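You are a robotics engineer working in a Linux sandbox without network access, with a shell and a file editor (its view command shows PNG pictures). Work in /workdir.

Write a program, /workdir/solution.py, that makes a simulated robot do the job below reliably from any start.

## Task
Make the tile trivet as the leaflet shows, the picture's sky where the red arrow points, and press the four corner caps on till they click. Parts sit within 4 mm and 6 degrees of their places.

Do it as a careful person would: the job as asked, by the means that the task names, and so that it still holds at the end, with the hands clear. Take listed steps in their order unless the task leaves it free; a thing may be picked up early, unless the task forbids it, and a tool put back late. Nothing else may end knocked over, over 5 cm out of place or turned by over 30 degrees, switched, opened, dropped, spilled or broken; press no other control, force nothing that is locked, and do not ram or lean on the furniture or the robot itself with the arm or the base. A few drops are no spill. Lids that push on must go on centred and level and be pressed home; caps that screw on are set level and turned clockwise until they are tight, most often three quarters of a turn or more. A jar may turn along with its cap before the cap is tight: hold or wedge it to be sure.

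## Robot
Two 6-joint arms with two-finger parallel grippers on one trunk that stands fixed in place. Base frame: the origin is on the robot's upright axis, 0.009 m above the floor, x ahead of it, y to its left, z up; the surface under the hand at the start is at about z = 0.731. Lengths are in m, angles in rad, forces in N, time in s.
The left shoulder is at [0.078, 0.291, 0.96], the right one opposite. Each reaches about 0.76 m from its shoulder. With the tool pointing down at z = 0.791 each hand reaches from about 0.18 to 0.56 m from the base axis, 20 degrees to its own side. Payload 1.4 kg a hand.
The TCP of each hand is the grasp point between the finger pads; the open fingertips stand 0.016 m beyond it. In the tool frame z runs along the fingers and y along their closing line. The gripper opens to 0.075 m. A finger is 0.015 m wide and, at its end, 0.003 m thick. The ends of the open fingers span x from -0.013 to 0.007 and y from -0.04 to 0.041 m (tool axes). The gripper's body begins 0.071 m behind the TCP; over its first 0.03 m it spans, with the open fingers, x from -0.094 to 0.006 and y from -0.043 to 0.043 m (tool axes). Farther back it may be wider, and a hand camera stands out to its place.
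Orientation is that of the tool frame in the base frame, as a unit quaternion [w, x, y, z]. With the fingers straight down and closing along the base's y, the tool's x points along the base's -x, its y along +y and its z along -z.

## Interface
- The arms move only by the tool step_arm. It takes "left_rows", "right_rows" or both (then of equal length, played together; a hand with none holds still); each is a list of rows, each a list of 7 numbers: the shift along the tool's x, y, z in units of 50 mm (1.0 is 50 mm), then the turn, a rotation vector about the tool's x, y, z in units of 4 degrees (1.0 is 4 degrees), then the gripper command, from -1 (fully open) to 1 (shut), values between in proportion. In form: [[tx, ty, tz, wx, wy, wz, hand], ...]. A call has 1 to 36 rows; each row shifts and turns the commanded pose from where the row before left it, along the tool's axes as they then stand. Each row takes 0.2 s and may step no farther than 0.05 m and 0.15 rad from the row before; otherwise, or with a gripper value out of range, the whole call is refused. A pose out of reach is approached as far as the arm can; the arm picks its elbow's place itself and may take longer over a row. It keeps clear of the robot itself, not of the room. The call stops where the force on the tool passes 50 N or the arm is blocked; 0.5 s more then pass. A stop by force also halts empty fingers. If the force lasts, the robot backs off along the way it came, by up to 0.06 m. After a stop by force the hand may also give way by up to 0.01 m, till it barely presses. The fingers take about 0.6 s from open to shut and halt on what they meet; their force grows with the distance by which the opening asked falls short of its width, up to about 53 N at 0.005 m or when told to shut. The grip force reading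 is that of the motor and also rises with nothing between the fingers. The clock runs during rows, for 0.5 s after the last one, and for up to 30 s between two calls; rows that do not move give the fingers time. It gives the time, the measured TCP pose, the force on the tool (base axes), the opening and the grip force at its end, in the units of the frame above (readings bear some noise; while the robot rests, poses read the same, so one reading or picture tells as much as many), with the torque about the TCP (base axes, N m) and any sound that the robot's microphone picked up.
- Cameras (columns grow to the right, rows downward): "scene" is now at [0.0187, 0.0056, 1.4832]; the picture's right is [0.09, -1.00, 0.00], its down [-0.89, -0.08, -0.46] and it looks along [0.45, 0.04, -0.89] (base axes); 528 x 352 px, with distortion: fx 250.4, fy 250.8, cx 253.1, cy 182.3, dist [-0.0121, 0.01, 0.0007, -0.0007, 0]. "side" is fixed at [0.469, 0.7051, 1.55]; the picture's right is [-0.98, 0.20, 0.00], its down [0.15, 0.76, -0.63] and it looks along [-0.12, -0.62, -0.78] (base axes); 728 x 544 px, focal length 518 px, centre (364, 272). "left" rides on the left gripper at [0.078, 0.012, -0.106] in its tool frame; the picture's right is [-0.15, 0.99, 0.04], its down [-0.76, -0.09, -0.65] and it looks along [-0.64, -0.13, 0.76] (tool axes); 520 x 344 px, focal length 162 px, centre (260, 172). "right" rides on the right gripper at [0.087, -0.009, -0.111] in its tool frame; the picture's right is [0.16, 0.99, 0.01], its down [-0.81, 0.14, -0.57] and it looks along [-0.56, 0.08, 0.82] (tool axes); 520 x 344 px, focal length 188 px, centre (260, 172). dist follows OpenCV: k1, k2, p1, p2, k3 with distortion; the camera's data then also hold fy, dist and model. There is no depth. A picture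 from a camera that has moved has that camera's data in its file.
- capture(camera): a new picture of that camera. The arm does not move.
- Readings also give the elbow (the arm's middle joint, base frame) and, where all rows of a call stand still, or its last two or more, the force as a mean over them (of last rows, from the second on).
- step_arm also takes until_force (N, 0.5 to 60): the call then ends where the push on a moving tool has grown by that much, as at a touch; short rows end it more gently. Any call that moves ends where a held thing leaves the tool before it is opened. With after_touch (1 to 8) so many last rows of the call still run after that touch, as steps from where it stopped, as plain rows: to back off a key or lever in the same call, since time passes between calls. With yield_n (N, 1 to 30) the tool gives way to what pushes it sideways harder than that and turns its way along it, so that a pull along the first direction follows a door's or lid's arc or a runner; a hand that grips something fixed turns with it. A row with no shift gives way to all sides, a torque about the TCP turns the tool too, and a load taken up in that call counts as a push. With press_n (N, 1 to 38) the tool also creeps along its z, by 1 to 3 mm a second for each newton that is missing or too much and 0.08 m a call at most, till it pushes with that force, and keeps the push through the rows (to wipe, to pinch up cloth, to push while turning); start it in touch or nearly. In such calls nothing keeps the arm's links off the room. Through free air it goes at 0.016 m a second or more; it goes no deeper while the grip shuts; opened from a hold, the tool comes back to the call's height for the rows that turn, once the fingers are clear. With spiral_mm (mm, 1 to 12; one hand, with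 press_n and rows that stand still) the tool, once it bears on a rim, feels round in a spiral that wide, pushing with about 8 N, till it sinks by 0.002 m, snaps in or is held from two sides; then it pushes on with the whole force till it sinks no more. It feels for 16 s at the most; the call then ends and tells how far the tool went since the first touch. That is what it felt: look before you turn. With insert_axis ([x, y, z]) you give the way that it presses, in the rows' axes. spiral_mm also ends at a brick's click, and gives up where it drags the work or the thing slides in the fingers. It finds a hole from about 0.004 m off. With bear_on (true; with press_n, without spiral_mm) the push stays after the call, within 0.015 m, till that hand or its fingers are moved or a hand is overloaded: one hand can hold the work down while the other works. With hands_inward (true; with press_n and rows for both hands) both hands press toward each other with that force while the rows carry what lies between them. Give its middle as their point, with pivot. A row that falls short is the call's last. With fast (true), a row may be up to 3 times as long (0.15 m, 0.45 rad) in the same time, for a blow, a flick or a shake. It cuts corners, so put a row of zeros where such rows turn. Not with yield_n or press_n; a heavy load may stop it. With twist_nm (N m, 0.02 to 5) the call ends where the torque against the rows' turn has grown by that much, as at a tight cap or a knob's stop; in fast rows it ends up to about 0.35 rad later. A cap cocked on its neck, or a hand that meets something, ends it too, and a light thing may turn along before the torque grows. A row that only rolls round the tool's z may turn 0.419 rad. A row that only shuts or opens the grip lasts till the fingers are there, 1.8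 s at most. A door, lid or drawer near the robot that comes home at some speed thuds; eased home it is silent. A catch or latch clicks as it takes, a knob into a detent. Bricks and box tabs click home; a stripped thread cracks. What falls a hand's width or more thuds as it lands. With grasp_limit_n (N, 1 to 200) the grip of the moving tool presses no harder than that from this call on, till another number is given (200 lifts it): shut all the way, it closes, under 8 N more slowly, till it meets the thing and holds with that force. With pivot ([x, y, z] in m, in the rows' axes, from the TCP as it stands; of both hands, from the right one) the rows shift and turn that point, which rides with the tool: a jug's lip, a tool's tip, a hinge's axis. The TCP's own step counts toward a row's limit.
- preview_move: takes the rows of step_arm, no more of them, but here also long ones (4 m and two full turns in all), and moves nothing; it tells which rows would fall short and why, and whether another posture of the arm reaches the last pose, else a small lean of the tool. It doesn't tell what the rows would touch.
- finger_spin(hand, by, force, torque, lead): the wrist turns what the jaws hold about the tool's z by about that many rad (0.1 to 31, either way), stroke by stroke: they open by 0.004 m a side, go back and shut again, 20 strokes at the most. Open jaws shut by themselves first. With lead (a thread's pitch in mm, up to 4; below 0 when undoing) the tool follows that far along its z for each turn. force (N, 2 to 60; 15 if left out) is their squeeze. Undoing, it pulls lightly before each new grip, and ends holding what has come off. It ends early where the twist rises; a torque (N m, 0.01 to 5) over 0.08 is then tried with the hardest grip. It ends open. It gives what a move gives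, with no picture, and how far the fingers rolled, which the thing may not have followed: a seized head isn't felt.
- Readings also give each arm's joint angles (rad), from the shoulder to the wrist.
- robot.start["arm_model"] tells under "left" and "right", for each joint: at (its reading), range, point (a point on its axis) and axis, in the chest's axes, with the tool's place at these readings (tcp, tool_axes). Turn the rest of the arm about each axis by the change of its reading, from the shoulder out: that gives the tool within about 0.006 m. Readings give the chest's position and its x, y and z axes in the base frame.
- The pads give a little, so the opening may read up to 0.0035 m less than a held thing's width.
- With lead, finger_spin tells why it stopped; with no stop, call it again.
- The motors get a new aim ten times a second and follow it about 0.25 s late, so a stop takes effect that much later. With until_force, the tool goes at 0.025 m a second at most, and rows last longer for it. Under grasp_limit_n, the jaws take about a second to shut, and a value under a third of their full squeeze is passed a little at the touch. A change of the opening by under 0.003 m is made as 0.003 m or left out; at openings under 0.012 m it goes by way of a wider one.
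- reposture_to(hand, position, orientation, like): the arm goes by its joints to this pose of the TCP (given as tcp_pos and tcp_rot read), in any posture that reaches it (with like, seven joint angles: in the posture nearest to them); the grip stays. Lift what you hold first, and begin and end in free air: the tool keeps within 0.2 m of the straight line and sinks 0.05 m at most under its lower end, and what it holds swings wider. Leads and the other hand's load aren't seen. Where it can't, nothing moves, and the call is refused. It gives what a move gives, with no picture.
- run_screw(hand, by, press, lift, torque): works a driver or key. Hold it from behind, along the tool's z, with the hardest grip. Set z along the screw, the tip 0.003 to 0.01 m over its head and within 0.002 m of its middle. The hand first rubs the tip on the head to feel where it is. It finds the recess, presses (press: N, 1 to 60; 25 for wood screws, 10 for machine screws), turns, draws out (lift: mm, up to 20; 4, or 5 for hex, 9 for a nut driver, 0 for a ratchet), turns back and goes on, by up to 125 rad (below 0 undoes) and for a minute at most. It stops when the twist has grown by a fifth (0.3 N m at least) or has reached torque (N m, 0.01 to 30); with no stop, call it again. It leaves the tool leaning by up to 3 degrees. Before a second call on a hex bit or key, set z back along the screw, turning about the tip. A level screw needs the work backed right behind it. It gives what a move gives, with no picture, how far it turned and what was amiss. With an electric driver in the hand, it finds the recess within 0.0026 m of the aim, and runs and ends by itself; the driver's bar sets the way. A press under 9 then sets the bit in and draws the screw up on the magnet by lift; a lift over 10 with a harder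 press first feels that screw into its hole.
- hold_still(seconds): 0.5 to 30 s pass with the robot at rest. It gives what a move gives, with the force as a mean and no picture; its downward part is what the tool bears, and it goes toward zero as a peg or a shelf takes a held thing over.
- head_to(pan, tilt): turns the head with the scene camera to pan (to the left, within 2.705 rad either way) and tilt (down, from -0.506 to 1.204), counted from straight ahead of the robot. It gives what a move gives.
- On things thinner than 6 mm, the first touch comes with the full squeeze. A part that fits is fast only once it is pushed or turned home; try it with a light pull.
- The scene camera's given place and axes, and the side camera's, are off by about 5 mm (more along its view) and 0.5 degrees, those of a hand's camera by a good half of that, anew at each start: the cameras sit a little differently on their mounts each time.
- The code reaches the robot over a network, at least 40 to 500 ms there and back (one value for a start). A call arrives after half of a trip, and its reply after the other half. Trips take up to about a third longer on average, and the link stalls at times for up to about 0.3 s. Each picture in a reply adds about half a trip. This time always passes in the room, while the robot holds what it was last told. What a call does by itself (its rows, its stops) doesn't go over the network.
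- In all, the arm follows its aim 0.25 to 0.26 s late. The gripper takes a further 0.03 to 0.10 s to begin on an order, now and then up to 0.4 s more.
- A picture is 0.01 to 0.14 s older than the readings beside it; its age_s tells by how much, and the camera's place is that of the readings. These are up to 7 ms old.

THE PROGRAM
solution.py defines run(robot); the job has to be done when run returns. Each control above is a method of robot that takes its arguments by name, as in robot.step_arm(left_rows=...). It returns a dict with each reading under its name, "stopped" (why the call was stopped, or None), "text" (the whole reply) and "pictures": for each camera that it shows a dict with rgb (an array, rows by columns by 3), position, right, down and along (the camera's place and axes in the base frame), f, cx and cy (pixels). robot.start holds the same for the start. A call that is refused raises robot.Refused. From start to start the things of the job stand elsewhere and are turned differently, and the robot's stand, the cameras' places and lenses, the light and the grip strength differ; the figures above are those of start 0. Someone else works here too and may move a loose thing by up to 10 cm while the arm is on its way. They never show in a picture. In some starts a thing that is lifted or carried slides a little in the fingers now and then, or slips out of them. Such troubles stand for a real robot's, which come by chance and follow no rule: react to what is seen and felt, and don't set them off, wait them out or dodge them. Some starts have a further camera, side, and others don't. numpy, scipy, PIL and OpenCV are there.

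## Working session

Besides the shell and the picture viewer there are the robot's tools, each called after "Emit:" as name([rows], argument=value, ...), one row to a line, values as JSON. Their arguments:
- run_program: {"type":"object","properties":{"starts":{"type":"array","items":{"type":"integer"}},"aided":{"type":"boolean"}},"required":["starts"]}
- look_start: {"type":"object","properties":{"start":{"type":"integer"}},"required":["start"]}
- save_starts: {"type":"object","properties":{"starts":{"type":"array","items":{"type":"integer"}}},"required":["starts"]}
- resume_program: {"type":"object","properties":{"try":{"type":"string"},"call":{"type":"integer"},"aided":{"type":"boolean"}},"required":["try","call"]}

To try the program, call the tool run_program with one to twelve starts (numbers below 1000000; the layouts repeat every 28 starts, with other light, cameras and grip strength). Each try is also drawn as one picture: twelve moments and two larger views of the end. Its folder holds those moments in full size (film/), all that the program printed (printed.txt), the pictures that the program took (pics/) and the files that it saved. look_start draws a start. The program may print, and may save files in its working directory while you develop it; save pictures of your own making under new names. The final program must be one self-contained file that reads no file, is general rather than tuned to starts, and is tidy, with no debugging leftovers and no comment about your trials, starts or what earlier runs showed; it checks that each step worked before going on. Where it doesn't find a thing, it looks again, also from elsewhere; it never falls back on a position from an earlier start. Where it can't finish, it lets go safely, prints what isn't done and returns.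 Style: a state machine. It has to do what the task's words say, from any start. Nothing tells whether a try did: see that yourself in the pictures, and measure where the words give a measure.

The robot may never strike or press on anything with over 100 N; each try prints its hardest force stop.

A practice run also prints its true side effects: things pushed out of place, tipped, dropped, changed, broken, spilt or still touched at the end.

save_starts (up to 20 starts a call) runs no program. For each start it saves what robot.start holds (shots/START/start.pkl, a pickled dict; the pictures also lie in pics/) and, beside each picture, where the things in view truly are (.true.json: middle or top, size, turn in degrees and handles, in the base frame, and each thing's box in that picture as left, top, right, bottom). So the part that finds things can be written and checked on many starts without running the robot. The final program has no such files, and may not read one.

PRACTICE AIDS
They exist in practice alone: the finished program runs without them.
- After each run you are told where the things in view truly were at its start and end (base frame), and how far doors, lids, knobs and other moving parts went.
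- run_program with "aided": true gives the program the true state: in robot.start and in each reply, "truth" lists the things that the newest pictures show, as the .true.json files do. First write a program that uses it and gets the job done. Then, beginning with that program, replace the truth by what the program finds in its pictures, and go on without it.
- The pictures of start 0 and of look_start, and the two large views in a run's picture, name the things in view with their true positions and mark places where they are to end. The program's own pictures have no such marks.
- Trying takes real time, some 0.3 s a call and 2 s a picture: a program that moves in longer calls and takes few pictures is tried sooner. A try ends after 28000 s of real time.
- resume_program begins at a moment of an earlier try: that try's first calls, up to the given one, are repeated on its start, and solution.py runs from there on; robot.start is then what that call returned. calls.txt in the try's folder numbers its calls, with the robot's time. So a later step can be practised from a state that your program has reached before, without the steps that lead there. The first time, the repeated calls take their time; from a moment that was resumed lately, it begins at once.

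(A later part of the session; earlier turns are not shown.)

Emit:
run_program(starts=[116,117,118,119,120,121,122,123,124,125,126,127], aided=false)

```text
start 116: the program ran to its end; ended at 1438 s after 1123 calls; force stops 0; side effects: none; picture: runs/048_start116/film.png
truly, at the start (base frame, m): trivet board middle [0.473, -0.072, 0.761], turned -92.0 degrees; short rail middle [0.337, -0.112, 0.749], turned -89.0 degrees; long rail middle [0.269, -0.174, 0.749], turned -86.0 degrees; short rail middle [0.369, -0.346, 0.749], turned 97.0 degrees; long rail middle [0.385, 0.198, 0.749], turned -98.0 degrees; sun tile middle [0.452, 0.227, 0.747], turned 100.0 degrees; cloud tile middle [0.618, 0.17, 0.747], turned 106.0 degrees; balloon tile middle [0.354, -0.493, 0.747], turned 133.0 degrees; birds tile middle [0.532, -0.555, 0.747], turned 110.0 degrees; peak tile middle [0.655, 0.253, 0.747], turned -114.0 degrees; ridge tile middle [0.497, -0.467, 0.747], turned 13.0 degrees; basket tile middle [0.452, -0.318, 0.747], turned -158.0 degrees; house tile middle [0.484, 0.313, 0.747], turned -99.0 degrees; swan tile middle [0.587, -0.273, 0.747], turned -179.0 degrees; boat tile middle [0.56, -0.398, 0.747], turned -157.0 degrees; fir tile middle [0.468, 0.105, 0.747], turned 36.0 degrees
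truly, at the end (base frame, m): trivet board middle [0.432, -0.093, 0.761], turned -71.0 degrees; short rail middle [0.469, -0.199, 0.764], turned -161.0 degrees; long rail middle [0.514, -0.064, 0.764], turned 109.0 degrees; short rail middle [0.396, 0.014, 0.764], turned -161.0 degrees; long rail middle [0.35, -0.121, 0.764], turned 109.0 degrees; sun tile middle [0.456, -0.003, 0.762], turned -71.0 degrees; cloud tile middle [0.472, -0.05, 0.762], turned -71.0 degrees; balloon tile middle [0.489, -0.098, 0.762], turned -71.0 degrees; birds tile middle [0.506, -0.148, 0.762], turned -71.0 degrees; peak tile middle [0.409, -0.019, 0.762], turned -71.0 degrees; ridge tile middle [0.425, -0.067, 0.762], turned -71.0 degrees; basket tile middle [0.441, -0.114, 0.762], turned -71.0 degrees; house tile middle [0.459, -0.165, 0.762], turned -71.0 degrees; swan tile middle [0.361, -0.036, 0.762], turned -71.0 degrees; boat tile middle [0.377, -0.083, 0.762], turned -71.0 degrees; fir tile middle [0.394, -0.13, 0.762], turned -71.0 degrees

start 117: the program ran to its end; ended at 1785 s after 1285 calls; force stops 0; side effects: none; picture: runs/048_start117/film.png
truly, at the start (base frame, m): trivet board middle [0.494, -0.057, 0.757], turned 100.0 degrees; short rail middle [0.381, 0.179, 0.745], turned -92.0 degrees; long rail middle [0.237, -0.131, 0.745], turned -81.0 degrees; short rail middle [0.52, -0.551, 0.745], turned 32.0 degrees; long rail middle [0.308, -0.154, 0.745], turned -74.0 degrees; sun tile middle [0.243, 0.265, 0.743], turned 37.0 degrees; cloud tile middle [0.525, -0.423, 0.743], turned -107.0 degrees; balloon tile middle [0.509, -0.331, 0.743], turned 121.0 degrees; birds tile middle [0.629, 0.4, 0.743], turned -162.0 degrees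; peak tile middle [0.433, 0.353, 0.743], turned -72.0 degrees; ridge tile middle [0.488, -0.257, 0.743], turned 7.0 degrees; basket tile middle [0.524, 0.319, 0.743], turned 114.0 degrees; house tile middle [0.4, -0.397, 0.743], turned -57.0 degrees; swan tile middle [0.629, -0.386, 0.743], turned -147.0 degrees; boat tile middle [0.572, 0.239, 0.743], turned -139.0 degrees; fir tile middle [0.592, -0.301, 0.743], turned -90.0 degrees
truly, at the end (base frame, m): trivet board middle [0.439, -0.164, 0.757], turned 105.0 degrees; short rail middle [0.408, -0.052, 0.76], turned 15.0 degrees; long rail middle [0.352, -0.187, 0.76], turned -75.0 degrees; short rail middle [0.47, -0.276, 0.76], turned 15.0 degrees; long rail middle [0.526, -0.14, 0.76], turned 105.0 degrees; sun tile middle [0.408, -0.255, 0.758], turned 105.0 degrees; cloud tile middle [0.395, -0.205, 0.758], turned 105.0 degrees; balloon tile middle [0.381, -0.155, 0.758], turned 105.0 degrees; birds tile middle [0.367, -0.101, 0.758], turned 105.0 degrees; peak tile middle [0.458, -0.241, 0.758], turned 105.0 degrees; ridge tile middle [0.445, -0.192, 0.758], turned 105.0 degrees; basket tile middle [0.431, -0.142, 0.758], turned 105.0 degrees; house tile middle [0.416, -0.088, 0.758], turned 105.0 degrees; swan tile middle [0.508, -0.228, 0.758], turned 105.0 degrees; boat tile middle [0.495, -0.178, 0.758], turned 105.0 degrees; fir tile middle [0.481, -0.128, 0.758], turned 105.0 degrees

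start 118: the program ran to its end; ended at 2138 s after 1427 calls; force stops 0; side effects: none; picture: runs/048_start118/film.png
truly, at the start (base frame, m): trivet board middle [0.501, -0.016, 0.753], turned -83.0 degrees; short rail middle [0.358, 0.327, 0.741], turned 143.0 degrees; long rail middle [0.308, 0.005, 0.741], turned -82.0 degrees; short rail middle [0.363, -0.029, 0.741], turned -78.0 degrees; long rail middle [0.435, -0.334, 0.741], turned -93.0 degrees; sun tile middle [0.645, -0.432, 0.739], turned 6.0 degrees; cloud tile middle [0.499, -0.339, 0.739], turned 31.0 degrees; balloon tile middle [0.407, 0.179, 0.739], turned 5.0 degrees; birds tile middle [0.565, -0.18, 0.739], turned -93.0 degrees; peak tile middle [0.497, -0.25, 0.739], turned -101.0 degrees; ridge tile middle [0.648, -0.195, 0.739], turned -152.0 degrees; basket tile middle [0.511, 0.35, 0.739], turned -144.0 degrees; house tile middle [0.676, 0.399, 0.739], turned 126.0 degrees; swan tile middle [0.554, 0.248, 0.739], turned 118.0 degrees; boat tile middle [0.458, 0.411, 0.739], turned -81.0 degrees; fir tile middle [0.639, -0.332, 0.739], turned 90.0 degrees
truly, at the end (base frame, m): trivet board middle [0.453, -0.026, 0.753], turned -108.0 degrees; short rail middle [0.488, 0.081, 0.756], turned 162.0 degrees; long rail middle [0.536, -0.052, 0.756], turned -108.0 degrees; short rail middle [0.42, -0.132, 0.756], turned -18.0 degrees; long rail middle [0.371, 0.001, 0.756], turned 72.0 degrees; sun tile middle [0.526, 0.031, 0.754], turned -108.0 degrees; cloud tile middle [0.511, -0.016, 0.754], turned -108.0 degrees; balloon tile middle [0.495, -0.063, 0.754], turned -108.0 degrees; birds tile middle [0.479, -0.114, 0.754], turned -108.0 degrees; peak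 tile middle [0.479, 0.047, 0.754], turned -108.0 degrees; ridge tile middle [0.463, -0.001, 0.754], turned -108.0 degrees; basket tile middle [0.448, -0.048, 0.754], turned -108.0 degrees; house tile middle [0.432, -0.099, 0.754], turned -108.0 degrees; swan tile middle [0.431, 0.062, 0.754], turned -108.0 degrees; boat tile middle [0.416, 0.015, 0.754], turned -108.0 degrees; fir tile middle [0.4, -0.033, 0.754], turned -108.0 degrees
Setback: the board was moved

start 119: the program ran to its end; ended at 1885 s after 1202 calls; force stops 0; side effects: none; picture: runs/048_start119/film.png
truly, at the start (base frame, m): trivet board middle [0.452, -0.037, 0.76], turned -104.0 degrees; short rail middle [0.434, 0.353, 0.749], turned -24.0 degrees; long rail middle [0.256, -0.089, 0.749], turned -93.0 degrees; short rail middle [0.332, -0.246, 0.749], turned -109.0 degrees; long rail middle [0.3, 0.024, 0.749], turned -94.0 degrees; sun tile middle [0.453, -0.223, 0.747], turned 105.0 degrees; cloud tile middle [0.528, -0.214, 0.747], turned -160.0 degrees; balloon tile middle [0.565, 0.329, 0.747], turned -69.0 degrees; birds tile middle [0.396, -0.349, 0.747], turned 21.0 degrees; peak tile middle [0.421, 0.154, 0.747], turned -26.0 degrees; ridge tile middle [0.295, -0.467, 0.747], turned -53.0 degrees; basket tile middle [0.459, -0.307, 0.747], turned -8.0 degrees; house tile middle [0.318, 0.221, 0.747], turned -60.0 degrees; swan tile middle [0.577, 0.14, 0.747], turned 137.0 degrees; boat tile middle [0.467, -0.461, 0.747], turned 158.0 degrees; fir tile middle [0.659, 0.337, 0.747], turned -75.0 degrees
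truly, at the end (base frame, m): trivet board middle [0.452, -0.037, 0.76], turned -104.0 degrees; short rail middle [0.478, 0.064, 0.763], turned -14.0 degrees; long rail middle [0.531, -0.057, 0.763], turned -104.0 degrees; short rail middle [0.427, -0.139, 0.763], turned 166.0 degrees; long rail middle [0.374, -0.017, 0.763], turned -104.0 degrees; sun tile middle [0.516, 0.02, 0.761], turned -104.0 degrees; cloud tile middle [0.505, -0.025, 0.761], turned -104.0 degrees; balloon tile middle [0.493, -0.07, 0.761], turned -104.0 degrees; birds tile middle [0.481, -0.119, 0.761], turned -104.0 degrees; peak tile middle [0.471, 0.032, 0.761], turned -104.0 degrees; ridge tile middle [0.46, -0.014, 0.761], turned -104.0 degrees; basket tile middle [0.448, -0.059, 0.761], turned -104.0 degrees; house tile middle [0.436, -0.107, 0.761], turned -104.0 degrees; swan tile middle [0.426, 0.043, 0.761], turned -104.0 degrees; boat tile middle [0.414, -0.002, 0.761], turned -104.0 degrees; fir tile middle [0.403, -0.047, 0.761], turned -104.0 degrees
Setback: the short rail looks different from close by

start 120: the program ran to its end; ended at 1697 s after 1241 calls; force stops 0; side effects: none; picture: runs/048_start120/film.png
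truly, at the start (base frame, m): trivet board middle [0.455, -0.083, 0.758], turned -84.0 degrees; short rail middle [0.35, 0.265, 0.747], turned 110.0 degrees; long rail middle [0.246, -0.037, 0.747], turned -87.0 degrees; short rail middle [0.323, -0.439, 0.747], turned 128.0 degrees; long rail middle [0.319, -0.047, 0.747], turned -91.0 degrees; sun tile middle [0.438, -0.42, 0.745], turned 179.0 degrees; cloud tile middle [0.48, 0.247, 0.745], turned -122.0 degrees; balloon tile middle [0.546, 0.326, 0.745], turned 120.0 degrees; birds tile middle [0.59, -0.483, 0.745], turned 10.0 degrees; peak tile middle [0.411, -0.25, 0.745], turned -16.0 degrees; ridge tile middle [0.492, 0.124, 0.745], turned 126.0 degrees; basket tile middle [0.573, 0.155, 0.745], turned 118.0 degrees; house tile middle [0.293, -0.267, 0.745], turned 72.0 degrees; swan tile middle [0.605, 0.26, 0.745], turned -115.0 degrees; boat tile middle [0.518, -0.395, 0.745], turned -102.0 degrees; fir tile middle [0.495, -0.313, 0.745], turned -134.0 degrees
truly, at the end (base frame, m): trivet board middle [0.454, -0.083, 0.758], turned -85.0 degrees; short rail middle [0.444, 0.019, 0.761], turned -175.0 degrees; long rail middle [0.375, -0.091, 0.761], turned -85.0 degrees; short rail middle [0.464, -0.186, 0.761], turned -175.0 degrees; long rail middle [0.534, -0.076, 0.761], turned 95.0 degrees; sun tile middle [0.495, -0.009, 0.759], turned -85.0 degrees; cloud tile middle [0.499, -0.054, 0.759], turned -85.0 degrees; balloon tile middle [0.503, -0.1, 0.759], turned -85.0 degrees; birds tile middle [0.508, -0.149, 0.759], turned -85.0 degrees; peak tile middle [0.449, -0.013, 0.759], turned -85.0 degrees; ridge tile middle [0.453, -0.059, 0.759], turned -85.0 degrees; basket tile middle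 [0.458, -0.104, 0.759], turned -85.0 degrees; house tile middle [0.462, -0.153, 0.759], turned -85.0 degrees; swan tile middle [0.403, -0.017, 0.759], turned -85.0 degrees; boat tile middle [0.408, -0.063, 0.759], turned -85.0 degrees; fir tile middle [0.412, -0.109, 0.759], turned -85.0 degrees

start 121: the program ran to its end; ended at 1559 s after 1211 calls; force stops 0; side effects: none; picture: runs/048_start121/film.png
truly, at the start (base frame, m): trivet board middle [0.501, -0.082, 0.752], turned -83.0 degrees; short rail middle [0.378, 0.212, 0.741], turned -61.0 degrees; long rail middle [0.286, -0.016, 0.741], turned -83.0 degrees; short rail middle [0.435, -0.334, 0.741], turned -82.0 degrees; long rail middle [0.366, -0.158, 0.741], turned -87.0 degrees; sun tile middle [0.479, 0.301, 0.739], turned -91.0 degrees; cloud tile middle [0.469, 0.095, 0.739], turned 36.0 degrees; balloon tile middle [0.558, 0.328, 0.739], turned 85.0 degrees; birds tile middle [0.686, -0.203, 0.739], turned -85.0 degrees; peak tile middle [0.502, -0.343, 0.739], turned -38.0 degrees; ridge tile middle [0.547, -0.491, 0.739], turned -98.0 degrees; basket tile middle [0.625, -0.483, 0.739], turned -107.0 degrees; house tile middle [0.441, -0.529, 0.739], turned -90.0 degrees; swan tile middle [0.487, 0.187, 0.739], turned -69.0 degrees; boat tile middle [0.65, -0.344, 0.739], turned -19.0 degrees; fir tile middle [0.623, 0.273, 0.739], turned 30.0 degrees
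truly, at the end (base frame, m): trivet board middle [0.444, -0.085, 0.752], turned -68.0 degrees; short rail middle [0.403, 0.015, 0.755], turned 22.0 degrees; long rail middle [0.366, -0.117, 0.755], turned -68.0 degrees; short rail middle [0.486, -0.185, 0.755], turned 22.0 degrees; long rail middle [0.522, -0.053, 0.755], turned -68.0 degrees; sun tile middle [0.462, 0.002, 0.753], turned -68.0 degrees; cloud tile middle [0.481, -0.042, 0.753], turned -68.0 degrees; balloon tile middle [0.499, -0.087, 0.753], turned -68.0 degrees; birds tile middle [0.518, -0.134, 0.753], turned -68.0 degrees; peak tile middle [0.418, -0.016, 0.753], turned -68.0 degrees; ridge tile middle [0.436, -0.061, 0.753], turned -68.0 degrees; basket tile middle [0.454, -0.105, 0.753], turned -68.0 degrees; house tile middle [0.474, -0.153, 0.753], turned -68.0 degrees; swan tile middle [0.373, -0.035, 0.753], turned -68.0 degrees; boat tile middle [0.391, -0.079, 0.753], turned -68.0 degrees; fir tile middle [0.409, -0.124, 0.753], turned -67.0 degrees
Setback: the tile 1 of row 1 is not where it was seen

start 122: the program ran to its end; ended at 1579 s after 1168 calls; force stops 0; side effects: none; picture: runs/048_start122/film.png
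truly, at the start (base frame, m): trivet board middle [0.45, -0.06, 0.757], turned -82.0 degrees; short rail middle [0.347, 0.275, 0.746], turned 110.0 degrees; long rail middle [0.281, -0.036, 0.746], turned -84.0 degrees; short rail middle [0.331, -0.101, 0.746], turned 99.0 degrees; long rail middle [0.354, -0.459, 0.746], turned 94.0 degrees; sun tile middle [0.28, 0.173, 0.744], turned 17.0 degrees; cloud tile middle [0.563, 0.16, 0.744], turned 113.0 degrees; balloon tile middle [0.595, -0.203, 0.744], turned 130.0 degrees; birds tile middle [0.494, 0.15, 0.744], turned 7.0 degrees; peak tile middle [0.438, -0.249, 0.744], turned -93.0 degrees; ridge tile middle [0.428, -0.338, 0.744], turned 94.0 degrees; basket tile middle [0.287, -0.409, 0.744], turned -15.0 degrees; house tile middle [0.541, -0.401, 0.744], turned 113.0 degrees; swan tile middle [0.576, -0.539, 0.744], turned 151.0 degrees; boat tile middle [0.364, 0.108, 0.744], turned -104.0 degrees; fir tile middle [0.447, 0.288, 0.744], turned 107.0 degrees
truly, at the end (base frame, m): trivet board middle [0.45, -0.06, 0.757], turned -82.0 degrees; short rail middle [0.435, 0.045, 0.76], turned -172.0 degrees; long rail middle [0.531, -0.048, 0.76], turned 98.0 degrees; short rail middle [0.464, -0.165, 0.76], turned 8.0 degrees; long rail middle [0.369, -0.071, 0.76], turned -82.0 degrees; sun tile middle [0.488, 0.019, 0.758], turned -82.0 degrees; cloud tile middle [0.495, -0.028, 0.758], turned -82.0 degrees; balloon tile middle [0.501, -0.075, 0.758], turned -82.0 degrees; birds tile middle [0.508, -0.125, 0.758], turned -82.0 degrees; peak tile middle [0.442, 0.012, 0.758], turned -82.0 degrees; ridge tile middle [0.448, -0.034, 0.758], turned -82.0 degrees; basket tile middle [0.454, -0.081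, 0.758], turned -82.0 degrees; house tile middle [0.461, -0.131, 0.758], turned -82.0 degrees; swan tile middle [0.395, 0.006, 0.758], turned -82.0 degrees; boat tile middle [0.401, -0.04, 0.758], turned -82.0 degrees; fir tile middle [0.407, -0.087, 0.758], turned -82.0 degrees
Setback: the cap is not where it was seen

start 123: the program ran to its end; ended at 1770 s after 1321 calls; force stops 0; side effects: none; picture: runs/048_start123/film.png
truly, at the start (base frame, m): trivet board middle [0.492, -0.069, 0.75], turned -105.0 degrees; short rail middle [0.494, 0.149, 0.739], turned 164.0 degrees; long rail middle [0.285, -0.073, 0.739], turned -95.0 degrees; short rail middle [0.359, -0.03, 0.739], turned 73.0 degrees; long rail middle [0.347, -0.324, 0.739], turned 87.0 degrees; sun tile middle [0.694, 0.298, 0.737], turned -79.0 degrees; cloud tile middle [0.378, 0.236, 0.737], turned -113.0 degrees; balloon tile middle [0.503, 0.245, 0.737], turned -146.0 degrees; birds tile middle [0.631, 0.213, 0.737], turned 159.0 degrees; peak tile middle [0.615, -0.269, 0.737], turned -106.0 degrees; ridge tile middle [0.249, -0.367, 0.737], turned -122.0 degrees; basket tile middle [0.644, 0.069, 0.737], turned -90.0 degrees; house tile middle [0.495, -0.414, 0.737], turned -23.0 degrees; swan tile middle [0.747, 0.221, 0.737], turned -96.0 degrees; boat tile middle [0.279, -0.494, 0.737], turned -171.0 degrees; fir tile middle [0.503, -0.559, 0.737], turned -177.0 degrees
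truly, at the end (base frame, m): trivet board middle [0.426, 0.003, 0.75], turned -80.0 degrees; short rail middle [0.445, -0.105, 0.753], turned -170.0 degrees; long rail middle [0.511, 0.017, 0.753], turned -80.0 degrees; short rail middle [0.408, 0.112, 0.753], turned 10.0 degrees; long rail middle [0.342, -0.011, 0.753], turned -80.0 degrees; sun tile middle [0.464, 0.086, 0.751], turned -80.0 degrees; cloud tile middle [0.472, 0.038, 0.751], turned -80.0 degrees; balloon tile middle [0.48, -0.011, 0.751], turned -80.0 degrees; birds tile middle [0.489, -0.063, 0.751], turned -80.0 degrees; peak tile middle [0.416, 0.078, 0.751], turned -80.0 degrees; ridge tile middle [0.424, 0.03, 0.751], turned -80.0 degrees; basket tile middle [0.432, -0.019, 0.751], turned -80.0 degrees; house tile middle [0.441, -0.071, 0.751], turned -80.0 degrees; swan tile middle [0.367, 0.07, 0.751], turned -80.0 degrees; boat tile middle [0.375, 0.022, 0.751], turned -80.0 degrees; fir tile middle [0.383, -0.027, 0.751], turned -80.0 degrees
Setback: stopped in row 6 (left hand): the held thing left the tool; the commanded pose is now the measured one
Setback: stopped in row 5 (left hand): the held thing left the tool; the commanded pose is now the measured one
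Setback: something is in the hand's way

start 124: the program ran to its end; ended at 1730 s after 1145 calls; force stops 0; side effects: none; picture: runs/048_start124/film.png
truly, at the start (base frame, m): trivet board middle [0.509, -0.063, 0.761], turned 166.0 degrees; short rail middle [0.398, 0.225, 0.75], turned -82.0 degrees; long rail middle [0.266, -0.059, 0.75], turned -90.0 degrees; short rail middle [0.365, -0.414, 0.75], turned -77.0 degrees; long rail middle [0.357, -0.051, 0.75], turned -101.0 degrees; sun tile middle [0.487, -0.275, 0.748], turned 5.0 degrees; cloud tile middle [0.427, -0.378, 0.748], turned 134.0 degrees; balloon tile middle [0.68, 0.274, 0.748], turned 113.0 degrees; birds tile middle [0.549, 0.108, 0.748], turned 92.0 degrees; peak tile middle [0.324, -0.564, 0.748], turned 87.0 degrees; ridge tile middle [0.573, 0.215, 0.748], turned 13.0 degrees; basket tile middle [0.516, -0.414, 0.748], turned 53.0 degrees; house tile middle [0.494, 0.194, 0.748], turned -97.0 degrees; swan tile middle [0.556, -0.317, 0.748], turned -106.0 degrees; boat tile middle [0.653, 0.148, 0.748], turned -1.0 degrees; fir tile middle [0.279, -0.368, 0.748], turned -180.0 degrees
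truly, at the end (base frame, m): trivet board middle [0.423, -0.056, 0.761], turned -165.0 degrees; short rail middle [0.321, -0.085, 0.764], turned -75.0 degrees; long rail middle [0.444, -0.136, 0.764], turned -165.0 degrees; short rail middle [0.525, -0.029, 0.764], turned -75.0 degrees; long rail middle [0.401, 0.023, 0.764], turned -165.0 degrees; sun tile middle [0.506, -0.084, 0.762], turned -165.0 degrees; cloud tile middle [0.46, -0.097, 0.762], turned -165.0 degrees; balloon tile middle [0.414, -0.109, 0.762], turned -165.0 degrees; birds tile middle [0.366, -0.122, 0.762], turned -165.0 degrees; peak tile middle [0.493, -0.039, 0.762], turned -165.0 degrees; ridge tile middle [0.448, -0.051, 0.762], turned -165.0 degrees; basket tile middle [0.402, -0.064, 0.762], turned -165.0 degrees; house tile middle [0.353, -0.077, 0.762], turned -165.0 degrees; swan tile middle [0.481, 0.007, 0.762], turned -165.0 degrees; boat tile middle [0.435, -0.006, 0.762], turned -165.0 degrees; fir tile middle [0.39, -0.018, 0.762], turned -164.0 degrees
Setback: the tile 3 of row 1 is not where it was seen

start 125: the program ran to its end; ended at 2826 s after 1666 calls; force stops 0; side effects: none; picture: runs/048_start125/film.png
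truly, at the start (base frame, m): trivet board middle [0.517, -0.186, 0.765], turned -103.0 degrees; short rail middle [0.428, 0.1, 0.754], turned -89.0 degrees; long rail middle [0.336, -0.096, 0.754], turned -97.0 degrees; short rail middle [0.287, -0.446, 0.754], turned 54.0 degrees; long rail middle [0.384, -0.158, 0.754], turned -95.0 degrees; sun tile middle [0.655, 0.169, 0.752], turned 55.0 degrees; cloud tile middle [0.486, -0.613, 0.752], turned -130.0 degrees; balloon tile middle [0.407, -0.377, 0.752], turned 156.0 degrees; birds tile middle [0.65, 0.059, 0.752], turned 60.0 degrees; peak tile middle [0.558, 0.024, 0.752], turned -58.0 degrees; ridge tile middle [0.762, 0.052, 0.752], turned -112.0 degrees; basket tile middle [0.539, -0.494, 0.752], turned 60.0 degrees; house tile middle [0.411, -0.502, 0.752], turned -143.0 degrees; swan tile middle [0.455, 0.238, 0.752], turned 67.0 degrees; boat tile middle [0.778, 0.164, 0.752], turned -68.0 degrees; fir tile middle [0.559, -0.398, 0.752], turned 22.0 degrees
truly, at the end (base frame, m): trivet board middle [0.469, -0.143, 0.765], turned -66.0 degrees; short rail middle [0.512, -0.24, 0.768], turned -156.0 degrees; long rail middle [0.544, -0.11, 0.768], turned 114.0 degrees; short rail middle [0.427, -0.047, 0.768], turned 24.0 degrees; long rail middle [0.395, -0.177, 0.768], turned 114.0 degrees; sun tile middle [0.485, -0.058, 0.766], turned -66.0 degrees; cloud tile middle [0.504, -0.101, 0.766], turned -66.0 degrees; balloon tile middle [0.522, -0.144, 0.766], turned -66.0 degrees; birds tile middle [0.542, -0.189, 0.766], turned -66.0 degrees; peak tile middle [0.442, -0.077, 0.766], turned -66.0 degrees; ridge tile middle [0.46, -0.12, 0.766], turned -66.0 degrees; basket tile middle [0.479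, -0.163, 0.766], turned -66.0 degrees; house tile middle [0.499, -0.208, 0.766], turned -66.0 degrees; swan tile middle [0.398, -0.096, 0.766], turned -66.0 degrees; boat tile middle [0.418, -0.139, 0.766], turned -66.0 degrees; fir tile middle [0.437, -0.182, 0.766], turned -66.0 degrees
Setback: the board was moved
Setback: stopped in row 6 (left hand): the held thing left the tool; the commanded pose is now the measured one
Setback: stopped in row 5 (right hand): the held thing left the tool; the commanded pose is now the measured one
Setback: stopped in row 5 (left hand): the held thing left the tool; the commanded pose is now the measured one
Setback: stopped in row 10 (right hand): the held thing left the tool; the commanded pose is now the measured one
Setback: the hand does not get over the tile 4 of row 1
Setback: the hand does not get over the tile 4 of row 1
Setback: the tile 4 of row 1 is not where it was seen
Setback: the tile 4 of row 1 is not where it was seen
Setback: stopped in row 14 (right hand): the held thing left the tool; the commanded pose is now the measured one
Setback: the tile 2 of row 2 is not where it was seen

start 126: the program ran to its end; ended at 2145 s after 1328 calls; force stops 0; side effects: none; picture: runs/048_start126/film.png
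truly, at the start (base frame, m): trivet board middle [0.537, -0.007, 0.759], turned -77.0 degrees; short rail middle [0.393, 0.236, 0.748], turned -86.0 degrees; long rail middle [0.307, -0.034, 0.748], turned -100.0 degrees; short rail middle [0.394, -0.046, 0.748], turned 87.0 degrees; long rail middle [0.472, -0.271, 0.748], turned 86.0 degrees; sun tile middle [0.279, 0.223, 0.746], turned -5.0 degrees; cloud tile middle [0.533, -0.226, 0.746], turned 100.0 degrees; balloon tile middle [0.61, -0.162, 0.746], turned -102.0 degrees; birds tile middle [0.386, -0.344, 0.746], turned -21.0 degrees; peak tile middle [0.543, -0.475, 0.746], turned 35.0 degrees; ridge tile middle [0.571, -0.333, 0.746], turned -105.0 degrees; basket tile middle [0.662, 0.285, 0.746], turned 166.0 degrees; house tile middle [0.461, 0.313, 0.746], turned 115.0 degrees; swan tile middle [0.758, 0.354, 0.746], turned 159.0 degrees; boat tile middle [0.519, 0.358, 0.746], turned -71.0 degrees; fir tile middle [0.492, 0.218, 0.746], turned 33.0 degrees
truly, at the end (base frame, m): trivet board middle [0.431, 0.015, 0.759], turned -77.0 degrees; short rail middle [0.453, -0.084, 0.761], turned -167.0 degrees; long rail middle [0.508, 0.033, 0.761], turned -77.0 degrees; short rail middle [0.409, 0.114, 0.761], turned -167.0 degrees; long rail middle [0.354, -0.003, 0.761], turned -77.0 degrees; sun tile middle [0.461, 0.093, 0.76], turned -77.0 degrees; cloud tile middle [0.471, 0.049, 0.76], turned -77.0 degrees; balloon tile middle [0.481, 0.005, 0.76], turned -77.0 degrees; birds tile middle [0.492, -0.042, 0.76], turned -77.0 degrees; peak tile middle [0.417, 0.083, 0.76], turned -77.0 degrees; ridge tile middle [0.427, 0.039, 0.76], turned -77.0 degrees; basket tile middle [0.437, -0.005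, 0.76], turned -77.0 degrees; house tile middle [0.448, -0.052, 0.76], turned -77.0 degrees; swan tile middle [0.373, 0.073, 0.76], turned -77.0 degrees; boat tile middle [0.383, 0.029, 0.76], turned -77.0 degrees; fir tile middle [0.392, -0.015, 0.76], turned -77.0 degrees
Setback: the hand does not get over the tile 3 of row 1

start 127: the program ran to its end; ended at 1364 s after 607 calls; force stops 0; side effects: none; picture: runs/048_start127/film.png
truly, at the start (base frame, m): trivet board middle [0.407, -0.103, 0.762], turned -104.0 degrees; short rail middle [0.206, -0.053, 0.75], turned 75.0 degrees; long rail middle [0.317, 0.242, 0.75], turned 86.0 degrees; short rail middle [0.265, -0.014, 0.75], turned -100.0 degrees; long rail middle [0.429, -0.62, 0.75], turned 49.0 degrees; sun tile middle [0.517, 0.069, 0.748], turned 79.0 degrees; cloud tile middle [0.428, 0.25, 0.748], turned -122.0 degrees; balloon tile middle [0.544, -0.175, 0.748], turned 67.0 degrees; birds tile middle [0.446, 0.16, 0.748], turned -118.0 degrees; peak tile middle [0.18, -0.285, 0.748], turned 75.0 degrees; ridge tile middle [0.323, -0.506, 0.748], turned -96.0 degrees; basket tile middle [0.439, -0.386, 0.748], turned -132.0 degrees; house tile middle [0.302, -0.372, 0.748], turned -147.0 degrees; swan tile middle [0.425, 0.078, 0.748], turned -43.0 degrees; boat tile middle [0.62, 0.145, 0.748], turned 178.0 degrees; fir tile middle [0.491, -0.301, 0.748], turned 60.0 degrees
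truly, at the end (base frame, m): trivet board middle [0.407, -0.103, 0.762], turned -104.0 degrees; short rail middle [0.206, -0.053, 0.75], turned 75.0 degrees; long rail middle [0.317, 0.242, 0.75], turned 86.0 degrees; short rail middle [0.435, 0.007, 0.765], turned -14.0 degrees; long rail middle [0.429, -0.62, 0.75], turned 49.0 degrees; sun tile middle [0.517, 0.069, 0.748], turned 79.0 degrees; cloud tile middle [0.428, 0.25, 0.748], turned -122.0 degrees; balloon tile middle [0.544, -0.175, 0.748], turned 67.0 degrees; birds tile middle [0.446, 0.16, 0.748], turned -118.0 degrees; peak tile middle [0.18, -0.285, 0.748], turned 75.0 degrees; ridge tile middle [0.323, -0.506, 0.748], turned -96.0 degrees; basket tile middle [0.439, -0.386, 0.748], turned -132.0 degrees; house tile middle [0.302, -0.372, 0.748], turned -147.0 degrees; swan tile middle [0.425, 0.078, 0.748], turned -43.0 degrees; boat tile middle [0.62, 0.145, 0.748], turned 178.0 degrees; fir tile middle [0.491, -0.301, 0.748], turned 60.0 degrees
Setback: the short rail looks different from close by
Setback: the short rail looks different from close by
Setback: no short rail in sight
Setback: the short rail is not where it was seen
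Setback: no short rail in sight
Setback: no short rail in sight
Setback: the short rail is not where it was seen
Setback: no short rail in sight
Setback: no short rail in sight
Setback: no short rail in sight
Setback: no short rail in sight
Setback: no short rail in sight
Not done: short rail, long rail, tile 1 of row 1, tile 2 of row 1, tile 3 of row 1, tile 4 of row 1, tile 1 of row 2, tile 2 of row 2, tile 3 of row 2, tile 4 of row 2, tile 1 of row 3, tile 2 of row 3, tile 3 of row 3, tile 4 of row 3, long rail, cap, cap, cap, cap
```

```bash
cd /workdir; ls runs/048_start127; ls runs/048_start127/pics | head -50; ls runs/048_start127/pics | wc -l; wc -l src/*; cat build.py; ls dev
```

```text
calls.txt
film
film.png
pics
printed.txt
solution.py
000_left.json
000_left.png
000_right.json
000_right.png
000_scene.json
000_scene.png
000_side.json
000_side.png
007_scene.json
007_scene.png
009_left.json
009_left.png
013_left.json
013_left.png
016_left.json
016_left.png
020_left.json
020_left.png
023_left.json
023_left.png
027_left.json
027_left.png
030_left.json
030_left.png
034_left.json
034_left.png
037_left.json
037_left.png
041_left.json
041_left.png
044_left.json
044_left.png
048_left.json
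048_left.png
051_left.json
051_left.png
054_right.json
054_right.png
060_right.json
060_right.png
064_right.json
064_right.png
067_right.json
067_right.png
071_right.json
071_right.png
074_right.json
074_right.png
078_right.json
078_right.png
388
    26 src/00_head.py
   137 src/10_geometry.py
    57 src/20_picture.py
   176 src/22_shapes.py
   236 src/30_vision.py
   221 src/40_arm.py
   310 src/50_table.py
   325 src/60_plan.py
   212 src/70_skills.py
   257 src/75_build.py
   279 src/80_job.py
     3 src/90_run.py
  2239 total
import glob,sys
parts=[open(f).read().strip('\n') for f in sorted(glob.glob('/workdir/src/*.py'))]
for n in sys.argv[1:]:
    parts.append("RESUME=('%s',%s)"%tuple(n.split(':')) if ':' in n else open(f'/workdir/exp/{n}.py').read())
open('/workdir/solution.py','w').write('\n\n\n'.join(parts)+'\n')
compile(open('/workdir/solution.py').read(),'solution.py','exec')
b1.py
b2.py
b3.py
b4.py
c1.py
cal.py
cal10.py
cal2.py
cal21.pkl
cal3.py
cal4.py
cal5.py
cal6.py
cal7.pkl
cal7.py
cal8.py
cal9.py
caps.py
caps_of.py
common.py
d7.pkl
end.py
fin.py
fin2.py
fine.py
fine2.py
gapstat.py
j1.py
j2.py
j3.py
j4.py
j5.py
j6.py
k1.pkl
k1.py
k2.py
k3.py
lib.py
m1.py
m2.py
m3.py
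m4.py
m5.py
m6.py
p1.py
p2.py
p3.py
p4.py
p40.py
p41.py
p42.py
p43.py
pic.npy
picture2.txt
pp.py
replay.py
rv.py
s0.pkl
s10.pkl
s21.pkl
show.py
src_037
src_046
sub.py
t1.py
t10.py
t11.py
t12.py
t13.py
t14.py
t15.py
t16.py
t17.py
t18.py
t19.py
t2.py
t20.py
t21.py
t22.py
t23.py
t24.py
t25.py
t26.py
t27.py
t28.py
t29.py
t3.py
t30.py
t31.py
t32.py
t33.py
t34.py
t35.py
t36.py
t4.py
t5.py
t6.py
t7.py
t8.py
t9.py
tex.py
tex2.py
tr.py
u1.py
u2.py
u5.py
u6.py
w.py
```

View /workdir/runs/048_start127/film.png

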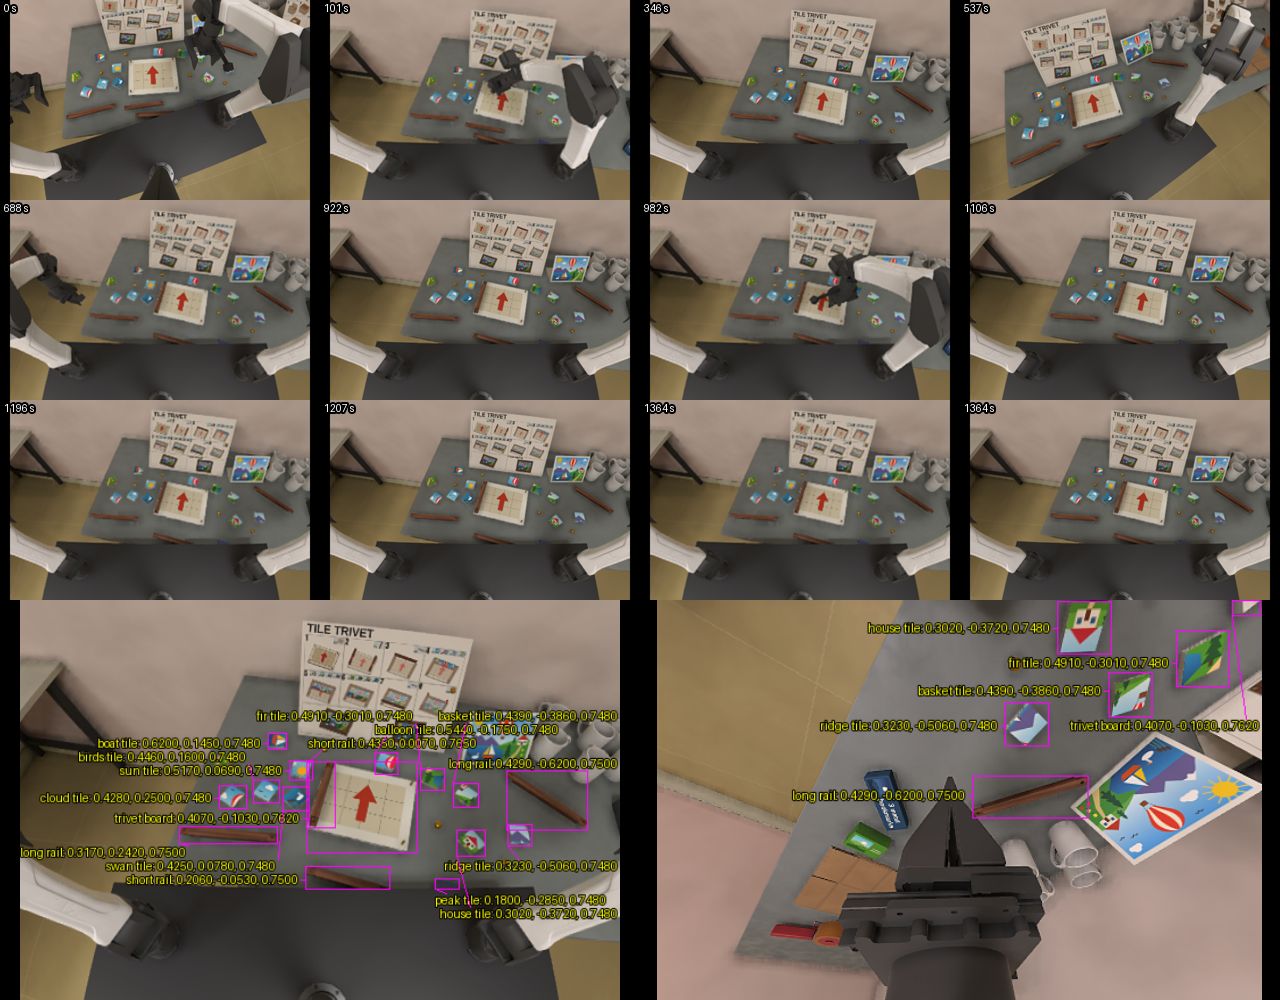

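```bash
cd /workdir && cp -r src dev/src_048 && cat src/50_table.py
```

```text
# ---------------------------------------------------------------- the table and what is on it

TABLE_HEIGHT = 0.735  # roughly; the calibration finds it
CELL = 2 * MM
MAP_X, MAP_Y = np.arange(0, 1.0, CELL), np.arange(-0.9, 0.9, CELL)
COLUMNS = MM * np.array([box(55, 55, 850, 990, 60, y) for y in (-300, 300)])
ALL_TURNS = {"board": np.arange(0, 360, 10) * DEG, "tile": np.arange(0, 360, 15) * DEG,
             "rail": np.arange(-90, 90, 3) * DEG, "cap": np.zeros(1)}
SMALL_TURNS = {"board": np.arange(-12, 13, 2) * DEG, "tile": np.arange(-15, 16, 3) * DEG,
               "rail": np.arange(-5, 6) * DEG, "cap": np.zeros(1)}
WIDE_TURNS = np.arange(-40, 41, 4) * DEG
FAIR_LIKENESS, GOOD_LIKENESS = 0.5, 0.68


class Part:
    """A piece of the kit: where it lies, and its slot on the board once it is built in."""

    def __init__(self, name, shape):
        self.name, self.shape, self.upright = name, shape, shape
        self.pose = self.slot = None
        self.maybe_fallen = False
        self.sighting, self.score = None, 0.0  # where, and how well, the scene camera saw it


def map_cells(points):
    """Index of the map cell under each point."""
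    return (np.clip(np.round((points[..., 1] - MAP_Y[0]) / CELL), 0, len(MAP_Y) - 1).astype(int),
            np.clip(np.round((points[..., 0] - MAP_X[0]) / CELL), 0, len(MAP_X) - 1).astype(int))


def depth_inside(mask):
    return CELL * cv2.distanceTransform(mask.astype(np.uint8), cv2.DIST_L2, 5)


def footprint(pose, corners):
    """The four corners of a box's base, in map pixels."""
    (x0, y0, _), (x1, y1, _) = corners
    rows, columns = map_cells(carried(pose, np.array([[x0, y0, 0], [x1, y0, 0],
                                                      [x1, y1, 0], [x0, y1, 0]])))
    return np.int32(np.c_[columns, rows])


class Table:
    """What is known of the table top: its height, its free area and the kit's parts."""

    def __init__(self, arms, scale, board_pose):
        self.arms, self.unit = arms, scale * MM
        self.height = board_pose[2, 3] - BOARD_HEIGHT * self.unit
        self.board = Part("board", board_shape(scale))
        self.board.pose = board_pose
        self.parts = [Part(f"tile {column + 1} of row {row + 1}", tile_shape(scale, row, column))
                      for row in range(3) for column in range(4)]
        for name, shape, count in (("short rail", rail_shape(scale, False), 2),
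                                   ("long rail", rail_shape(scale, True), 2),
                                   ("cap", cap_shape(scale), 4)):
            self.parts += [Part(name, shape) for _ in range(count)]
        self.bare = self.top = self.fixtures = self.walls = self.earlier = self.changed = None
        self.false_finds = []
        self.vain_tries = []  # tool poses at which the present step met a setback

    def loose(self):
        return [part for part in self.parts if part.slot is None and part.pose is not None]

    def built(self, kind=None):
        return [part for part in self.parts if part.slot is not None and kind in (None, part.shape.kind)]

    def missing(self):
        return [part for part in self.parts if part.slot is None and part.pose is None]

    def lying_in(self, area):
        return [part for part in self.loose()
                if area[map_cells(carried(part.pose, part.shape.underside))].any()]

    def on_table(self, part):
        return part.pose[2, 3] < self.height + 4 * MM

    def camouflaged(self, part):
        """Whether it is a cap on the board, which only spot_on_board can make out."""
        return part.name == "cap" and not self.on_table(part)

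    def view_for(self, shape, view):
        """The view in which to seek a loose part, rid of what on the trivet would mislead."""
        if shape.kind == "cap":
            return view.without(self.board.shape, self.board.pose)
        if shape.kind == "rail":
            view = view.wood_on(self.board.shape, self.board.pose)
            for rail in self.built("rail"):
                view = view.without(rail.shape, rail.pose)
        return view

    def solids(self, without=None):
        """Shape and pose of the board, as far as it is built, and of the loose parts."""
        return [(part.shape, part.pose) for part in [self.board] + self.loose() if part is not without]

    def laid_flat(self, view):
        rgb, seen = view.from_above(shift(z=self.height), MAP_X, MAP_Y)
        return tones(cv2.GaussianBlur(rgb, (0, 0), 1.5)), seen

    def find_surface(self, view):
        """Maps the bare table: the even surface that surrounds the board."""
        picture, seen = self.laid_flat(view)
        around = self.area([self.board], 0.08) & ~self.area([self.board], 0.02) & seen
        alike = (np.abs(picture - np.median(picture[around], 0)) < [0.3, 0.07, 0.1]).all(2)
        contrast = length(cv2.morphologyEx(picture, cv2.MORPH_GRADIENT, np.ones((3, 3))))
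        patches = ndimage.label(depth_inside(seen & alike & (contrast < 0.04)) > 4 * MM)[0]
        touching = np.flatnonzero(np.bincount(patches[around & (patches > 0)]) > 50)
        span = np.zeros(patches.shape, np.uint8)
        core = np.isin(patches, touching).astype(np.uint8)
        cv2.fillConvexPoly(span, cv2.convexHull(cv2.findNonZero(core)), 1)
        near = MAP_X < self.board.pose[0, 3] + 0.1
        self.bare = depth_inside(~((core > 0) | (patches > 0) & (span > 0) & near)) < 0.01

    def find_fixtures(self):
        """Maps what is neither table nor kit; behind the table's near edge it may stand tall."""
        self.bare |= self.area([self.board] + [part for part in self.loose() if part.score > GOOD_LIKENESS], 0.015)
        self.top = depth_inside(depth_inside(~(self.bare | self.area(self.loose(), 0.015))) < 0.018) > 0.018
        behind = ~self.top & np.maximum.accumulate(self.top, 1)
        self.fixtures = np.minimum(2 * depth_inside(behind), 0.3)
        self.walls = depth_inside(depth_inside(~behind) < 0.025)
        for corners in grown(np.array([PLATFORM, *COLUMNS]), 5 * MM):
            cv2.fillConvexPoly(self.fixtures, footprint(shift(), corners), corners[1, 2] - self.height)

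    @staticmethod
    def area(parts, margin, moves=(shift(),)):
        """The map cells under these parts, after each of the moves."""
        mask = np.zeros((len(MAP_Y), len(MAP_X)), np.uint8)
        for part in parts:
            for move in moves:
                bulk = grown(np.outer([-1, 1], part.shape.size), margin)
                cv2.fillConvexPoly(mask, footprint(move @ part.pose, bulk), 1)
        return mask > 0

    def heights(self, without, widest_skirt):
        """Height of the kit above the table, each thing with a 45 degree skirt as a margin."""
        layers = []
        for shape, pose in self.solids(without):
            for corners in shape.boxes:
                top = pose[2, 3] + corners[1, 2] - self.height
                layers += [(top - skirt, footprint(pose, grown(corners, skirt)))
                           for skirt in np.arange(0, min(top, widest_skirt + MM), CELL)]
        heights = np.zeros_like(self.fixtures)
        for height, corners in sorted(layers, key=lambda layer: layer[0]):
            cv2.fillConvexPoly(heights, corners, height)
        return heights

    def relief(self, without=None):
        """Height of all that the hands have to keep clear of."""
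        return np.maximum(self.heights(without, 0.01), self.fixtures)

    def rests(self, part):
        """The ways in which a part may lie near its place: flat, or leaning on what is under it."""
        points, near, heights = part.shape.underside, [0, -0.01, 0.01], self.heights(part, 0)
        planes = [UP * heights[map_cells(origin(part.pose))]] + [
            linprog(UP, -(points + UP), -ground, bounds=(None, None)).x
            for ground in heights[map_cells(carried(shift(*combinations(near, near)) @ part.pose, 0.85 * points))]]
        return [flat(part.pose, self.height + z) @ spin(Y, -x) @ spin(X, y)
                for x, y, z in dict.fromkeys(map(tuple, np.round(planes, 3))) if np.hypot(x, y) < 0.4]

    def review(self, view, undisturbed):
        """Follows the board and the loose parts in a new scene picture; forgets what is gone."""
        board = self.board
        guess, _ = view.search(board.shape, board.pose, 0.14, WIDE_TURNS, 5 * MM)
        board.pose, _ = view.measure(board.shape, guess, spread=ON_TABLE * [1, 1, 1e-3, 1e-3, 1e-3, 1])
        for part in self.built():
            part.pose = board.pose @ part.slot
        for part in self.loose():
            if view.shows(carried(part.pose, part.shape.underside)).mean() > 0.8 and not self.camouflaged(part):
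                undisturbed &= self.follow(self.view_for(part.shape, view), part)
        picture, seen = self.laid_flat(view)
        picture -= np.median(picture[seen & self.bare], 0)
        if undisturbed or self.earlier is None:
            self.earlier = picture
        self.changed = cv2.blur(length(picture - self.earlier), (7, 7)) > 0.12

    def follow(self, view, part):
        """Looks for a part where it was, and tells whether it is still about there."""
        before = part.pose if part.sighting is None else part.sighting
        look = part.shape if self.on_table(part) else part.shape.trimmed()
        pose, score = view.search(look, before, 0.021, SMALL_TURNS[part.shape.kind], 3 * MM)
        if score < part.score - 0.12:
            part.pose = None
        elif score > FAIR_LIKENESS and length(origin(pose) - origin(before)) > 0.018:
            part.pose = part.sighting = pose
        elif score > FAIR_LIKENESS and part.sighting is None:
            part.sighting = pose
        part.score = max(part.score, score - 0.03)
        return part.pose is not None

    def doubt(self, part):
        """Forgets where a part lies, and is slower to find it there again."""
        self.false_finds.append((part.name, self.area([part], 0.02)))
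        part.pose = part.sighting = None

    def misgivings(self, name, cells):
        return sum(0.15 * area[cells] for doubted, area in self.false_finds if doubted == name)

    def identify_tile(self, view, part):
        """Checks in a close picture which tile lies there, and which way up."""
        turns = np.add.outer(np.arange(0, 360, 90), [-8, 0, 8]).ravel() * DEG
        found = {tile: view.search(tile.shape, part.pose, 0.021, turns, 3 * MM) for tile in self.parts
                 if tile.shape.kind == "tile" and tile.slot is None}
        tile = max(found, key=lambda other: found[other][1] + 0.02 * (other is part))
        pose, score = found[tile]
        if score > GOOD_LIKENESS and (tile is not part or abs(between(part.pose, pose)[5]) > 45 * DEG):
            part.pose = part.sighting = None
            tile.pose, tile.sighting, tile.score = pose, None, FAIR_LIKENESS
            raise Setback(f"the {part.name} looks different from close by")

    def identify_rail(self, view, part):
        """Checks in a close picture that a rail is as long as thought; if not, forgets them all."""
        rails, shares = [rail for rail in self.parts if rail.shape.kind == "rail" and rail.slot is None], {}
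        for shape in {rail.shape for rail in rails}:
            guess, _ = view.search(shape, part.pose, (0.03, 0.004), SMALL_TURNS["rail"], 3 * MM)
            _, shares[shape] = view.measure(shape, guess)
        if max(shares.values()) > max(shares[part.shape], view.measure(part.shape, part.pose)[1]) + 0.08:
            self.doubt(part)
            for rail in rails:
                rail.pose = rail.sighting = None
            raise Setback(f"the {part.name} looks different from close by")

    def spot_on_board(self, view, cap):
        """Looks for a loose cap on the board, in a hand camera's picture."""
        for part in self.loose():
            view = view if part is cap else view.without(part.shape, part.pose)
        boxes = self.board.shape.boxes
        fitted_caps, pegs = boxes[boxes[:, 0, 2] > 0.01], boxes[boxes[:, 1, 2] > 0.018]
        points, scores = view.brass_on(self.board.shape, self.board.pose,
                                       fitted_caps if len(self.built("rail")) == 4 else pegs)
        scores -= self.misgivings("cap", map_cells(points))
        spot = points[scores.argmax()]
        rail_top = self.board.pose[2, 3] + RAIL_HEIGHT * self.unit
        under = map_cells(view.at_height(spot, rail_top + 7 * MM))
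        floor = min(self.height + self.heights(cap, 0)[under], rail_top)
        cap.pose = shift(*view.at_height(spot, floor + 7 * MM)[:2], floor) if scores.max() > 0.22 else None

    def discover(self, views, least):
        """Looks all over the table for the missing parts, and for better matches of the doubtful ones."""
        sought = self.missing() + [part for part in self.loose() if part.score < least - 0.1]
        self.match(views, [part for part in sought if part.shape.kind != "cap"], least, 0.09, 0.35)
        self.match(views, [part for part in sought if part.shape.kind == "cap"], least, 0.05, 0.8)
        for part in sought:
            if part.pose is None and part.sighting is not None:
                self.look_under(part)
        self.find_fixtures()

    def look_under(self, part):
        """Takes a vanished part to be where it was, if another has come to lie there."""
        part.pose, part.score = part.sighting, 0.0
        covers = [other for other in self.lying_in(self.area([part], -3 * MM)) if other is not part]
        for other in covers:
            other.pose = flat(other.pose, part.pose[2, 3] + 0.6 * part.shape.size[2])
        if not covers:
            part.pose = None

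    def match(self, views, missing, least, window, least_table):
        """Gives the parts the best matches that have enough table in a window round them.

        For a tile on the board, it only takes places where the picture has changed.
        """
        middle = shift(0.47, -0.05, self.height)
        known = (self.bare | self.area([self.board] + self.loose(), 0.012)
                 | np.outer(np.abs(MAP_Y) < PLATFORM[1, 1], MAP_X < 0.225))
        table = cv2.blur(np.float32(known), (int(window / CELL),) * 2)
        board = self.area([self.board], 6 * MM)
        ways, scores, turns = {}, {}, {}
        for name, shape in {(part.name, part.shape) for part in missing}:
            looks = [shape] + [shape.trimmed()] * bool(shape.kind == "tile" and (board & self.changed).any())
            ways[shape] = [(self.view_for(shape, view), look) for look in looks for view in views]
            matches = [view.likeness(look, middle, (0.35, 0.75), ALL_TURNS[shape.kind], 4 * MM)
                       for view, look in ways[shape]]
            places, scores[shape], turns[shape] = map(np.array, zip(*matches))
            points = carried(middle, places[0])
            cells = map_cells(points)
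            scores[shape][len(views):] *= board[cells]
            scores[shape] -= np.maximum(least_table - table[cells], 0) + self.misgivings(name, cells)
            if shape.kind != "rail":
                scores[shape] -= (board & ~(self.changed & (shape.kind == "tile")))[cells]
        while missing:
            vacant = ~self.area(self.loose(), 6 * MM)[cells]
            # Long rails go first, since most of one also matches a short rail.
            part = max(missing, key=lambda other: (scores[other.shape] * vacant).max()
                       + 0.1 * (other.name == "long rail"))
            missing.remove(part)
            shape = part.shape
            which, best = np.unravel_index((scores[shape] * vacant).argmax(), scores[shape].shape)
            view, look = ways[shape][which]
            guess = self.rested(shape, level(*points[best], turns[shape][which, best]), view)
            pose, score = view.search(look, guess, 0.004, SMALL_TURNS[shape.kind], 3 * MM)
            if min(score, scores[shape][which, best] + 0.1) > least:
                part.pose = part.sighting = pose
                part.score = FAIR_LIKENESS if which % len(views) else score

    def rested(self, shape, pose, view):
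        """Moves a part up along the line of sight, onto the board under it."""
        boxes = grown(self.board.shape.boxes, 2 * MM)
        for height in np.array([RAIL_HEIGHT, TILE_HEIGHT, 0]) * self.unit + self.board.pose[2, 3]:
            higher = level(*view.at_height(origin(pose), height), heading(pose))
            points = carried(inverse(self.board.pose) @ higher, shape.underside)[:, None]
            if ((points > boxes[:, 0]) & (points < boxes[:, 1])).all(2).any(1).mean() > 0.5:
                return higher
        return pose


def find_board(view, shape, height):
    """The bare board's pose anywhere in the scene picture; its height follows from its size."""
    guess, score = view.search(shape, shift(0.47, 0, height), (0.28, 0.55), ALL_TURNS["board"], 6 * MM)
    pose, share = view.fit(shape, guess, [0.02, 0.02, 0.08, 1e-4, 1e-4, 0.1], radii=(6, 4, 3, 2, 2))
    if score < FAIR_LIKENESS or share < 0.4:
        raise Setback("the board is not in view")
    return pose
```

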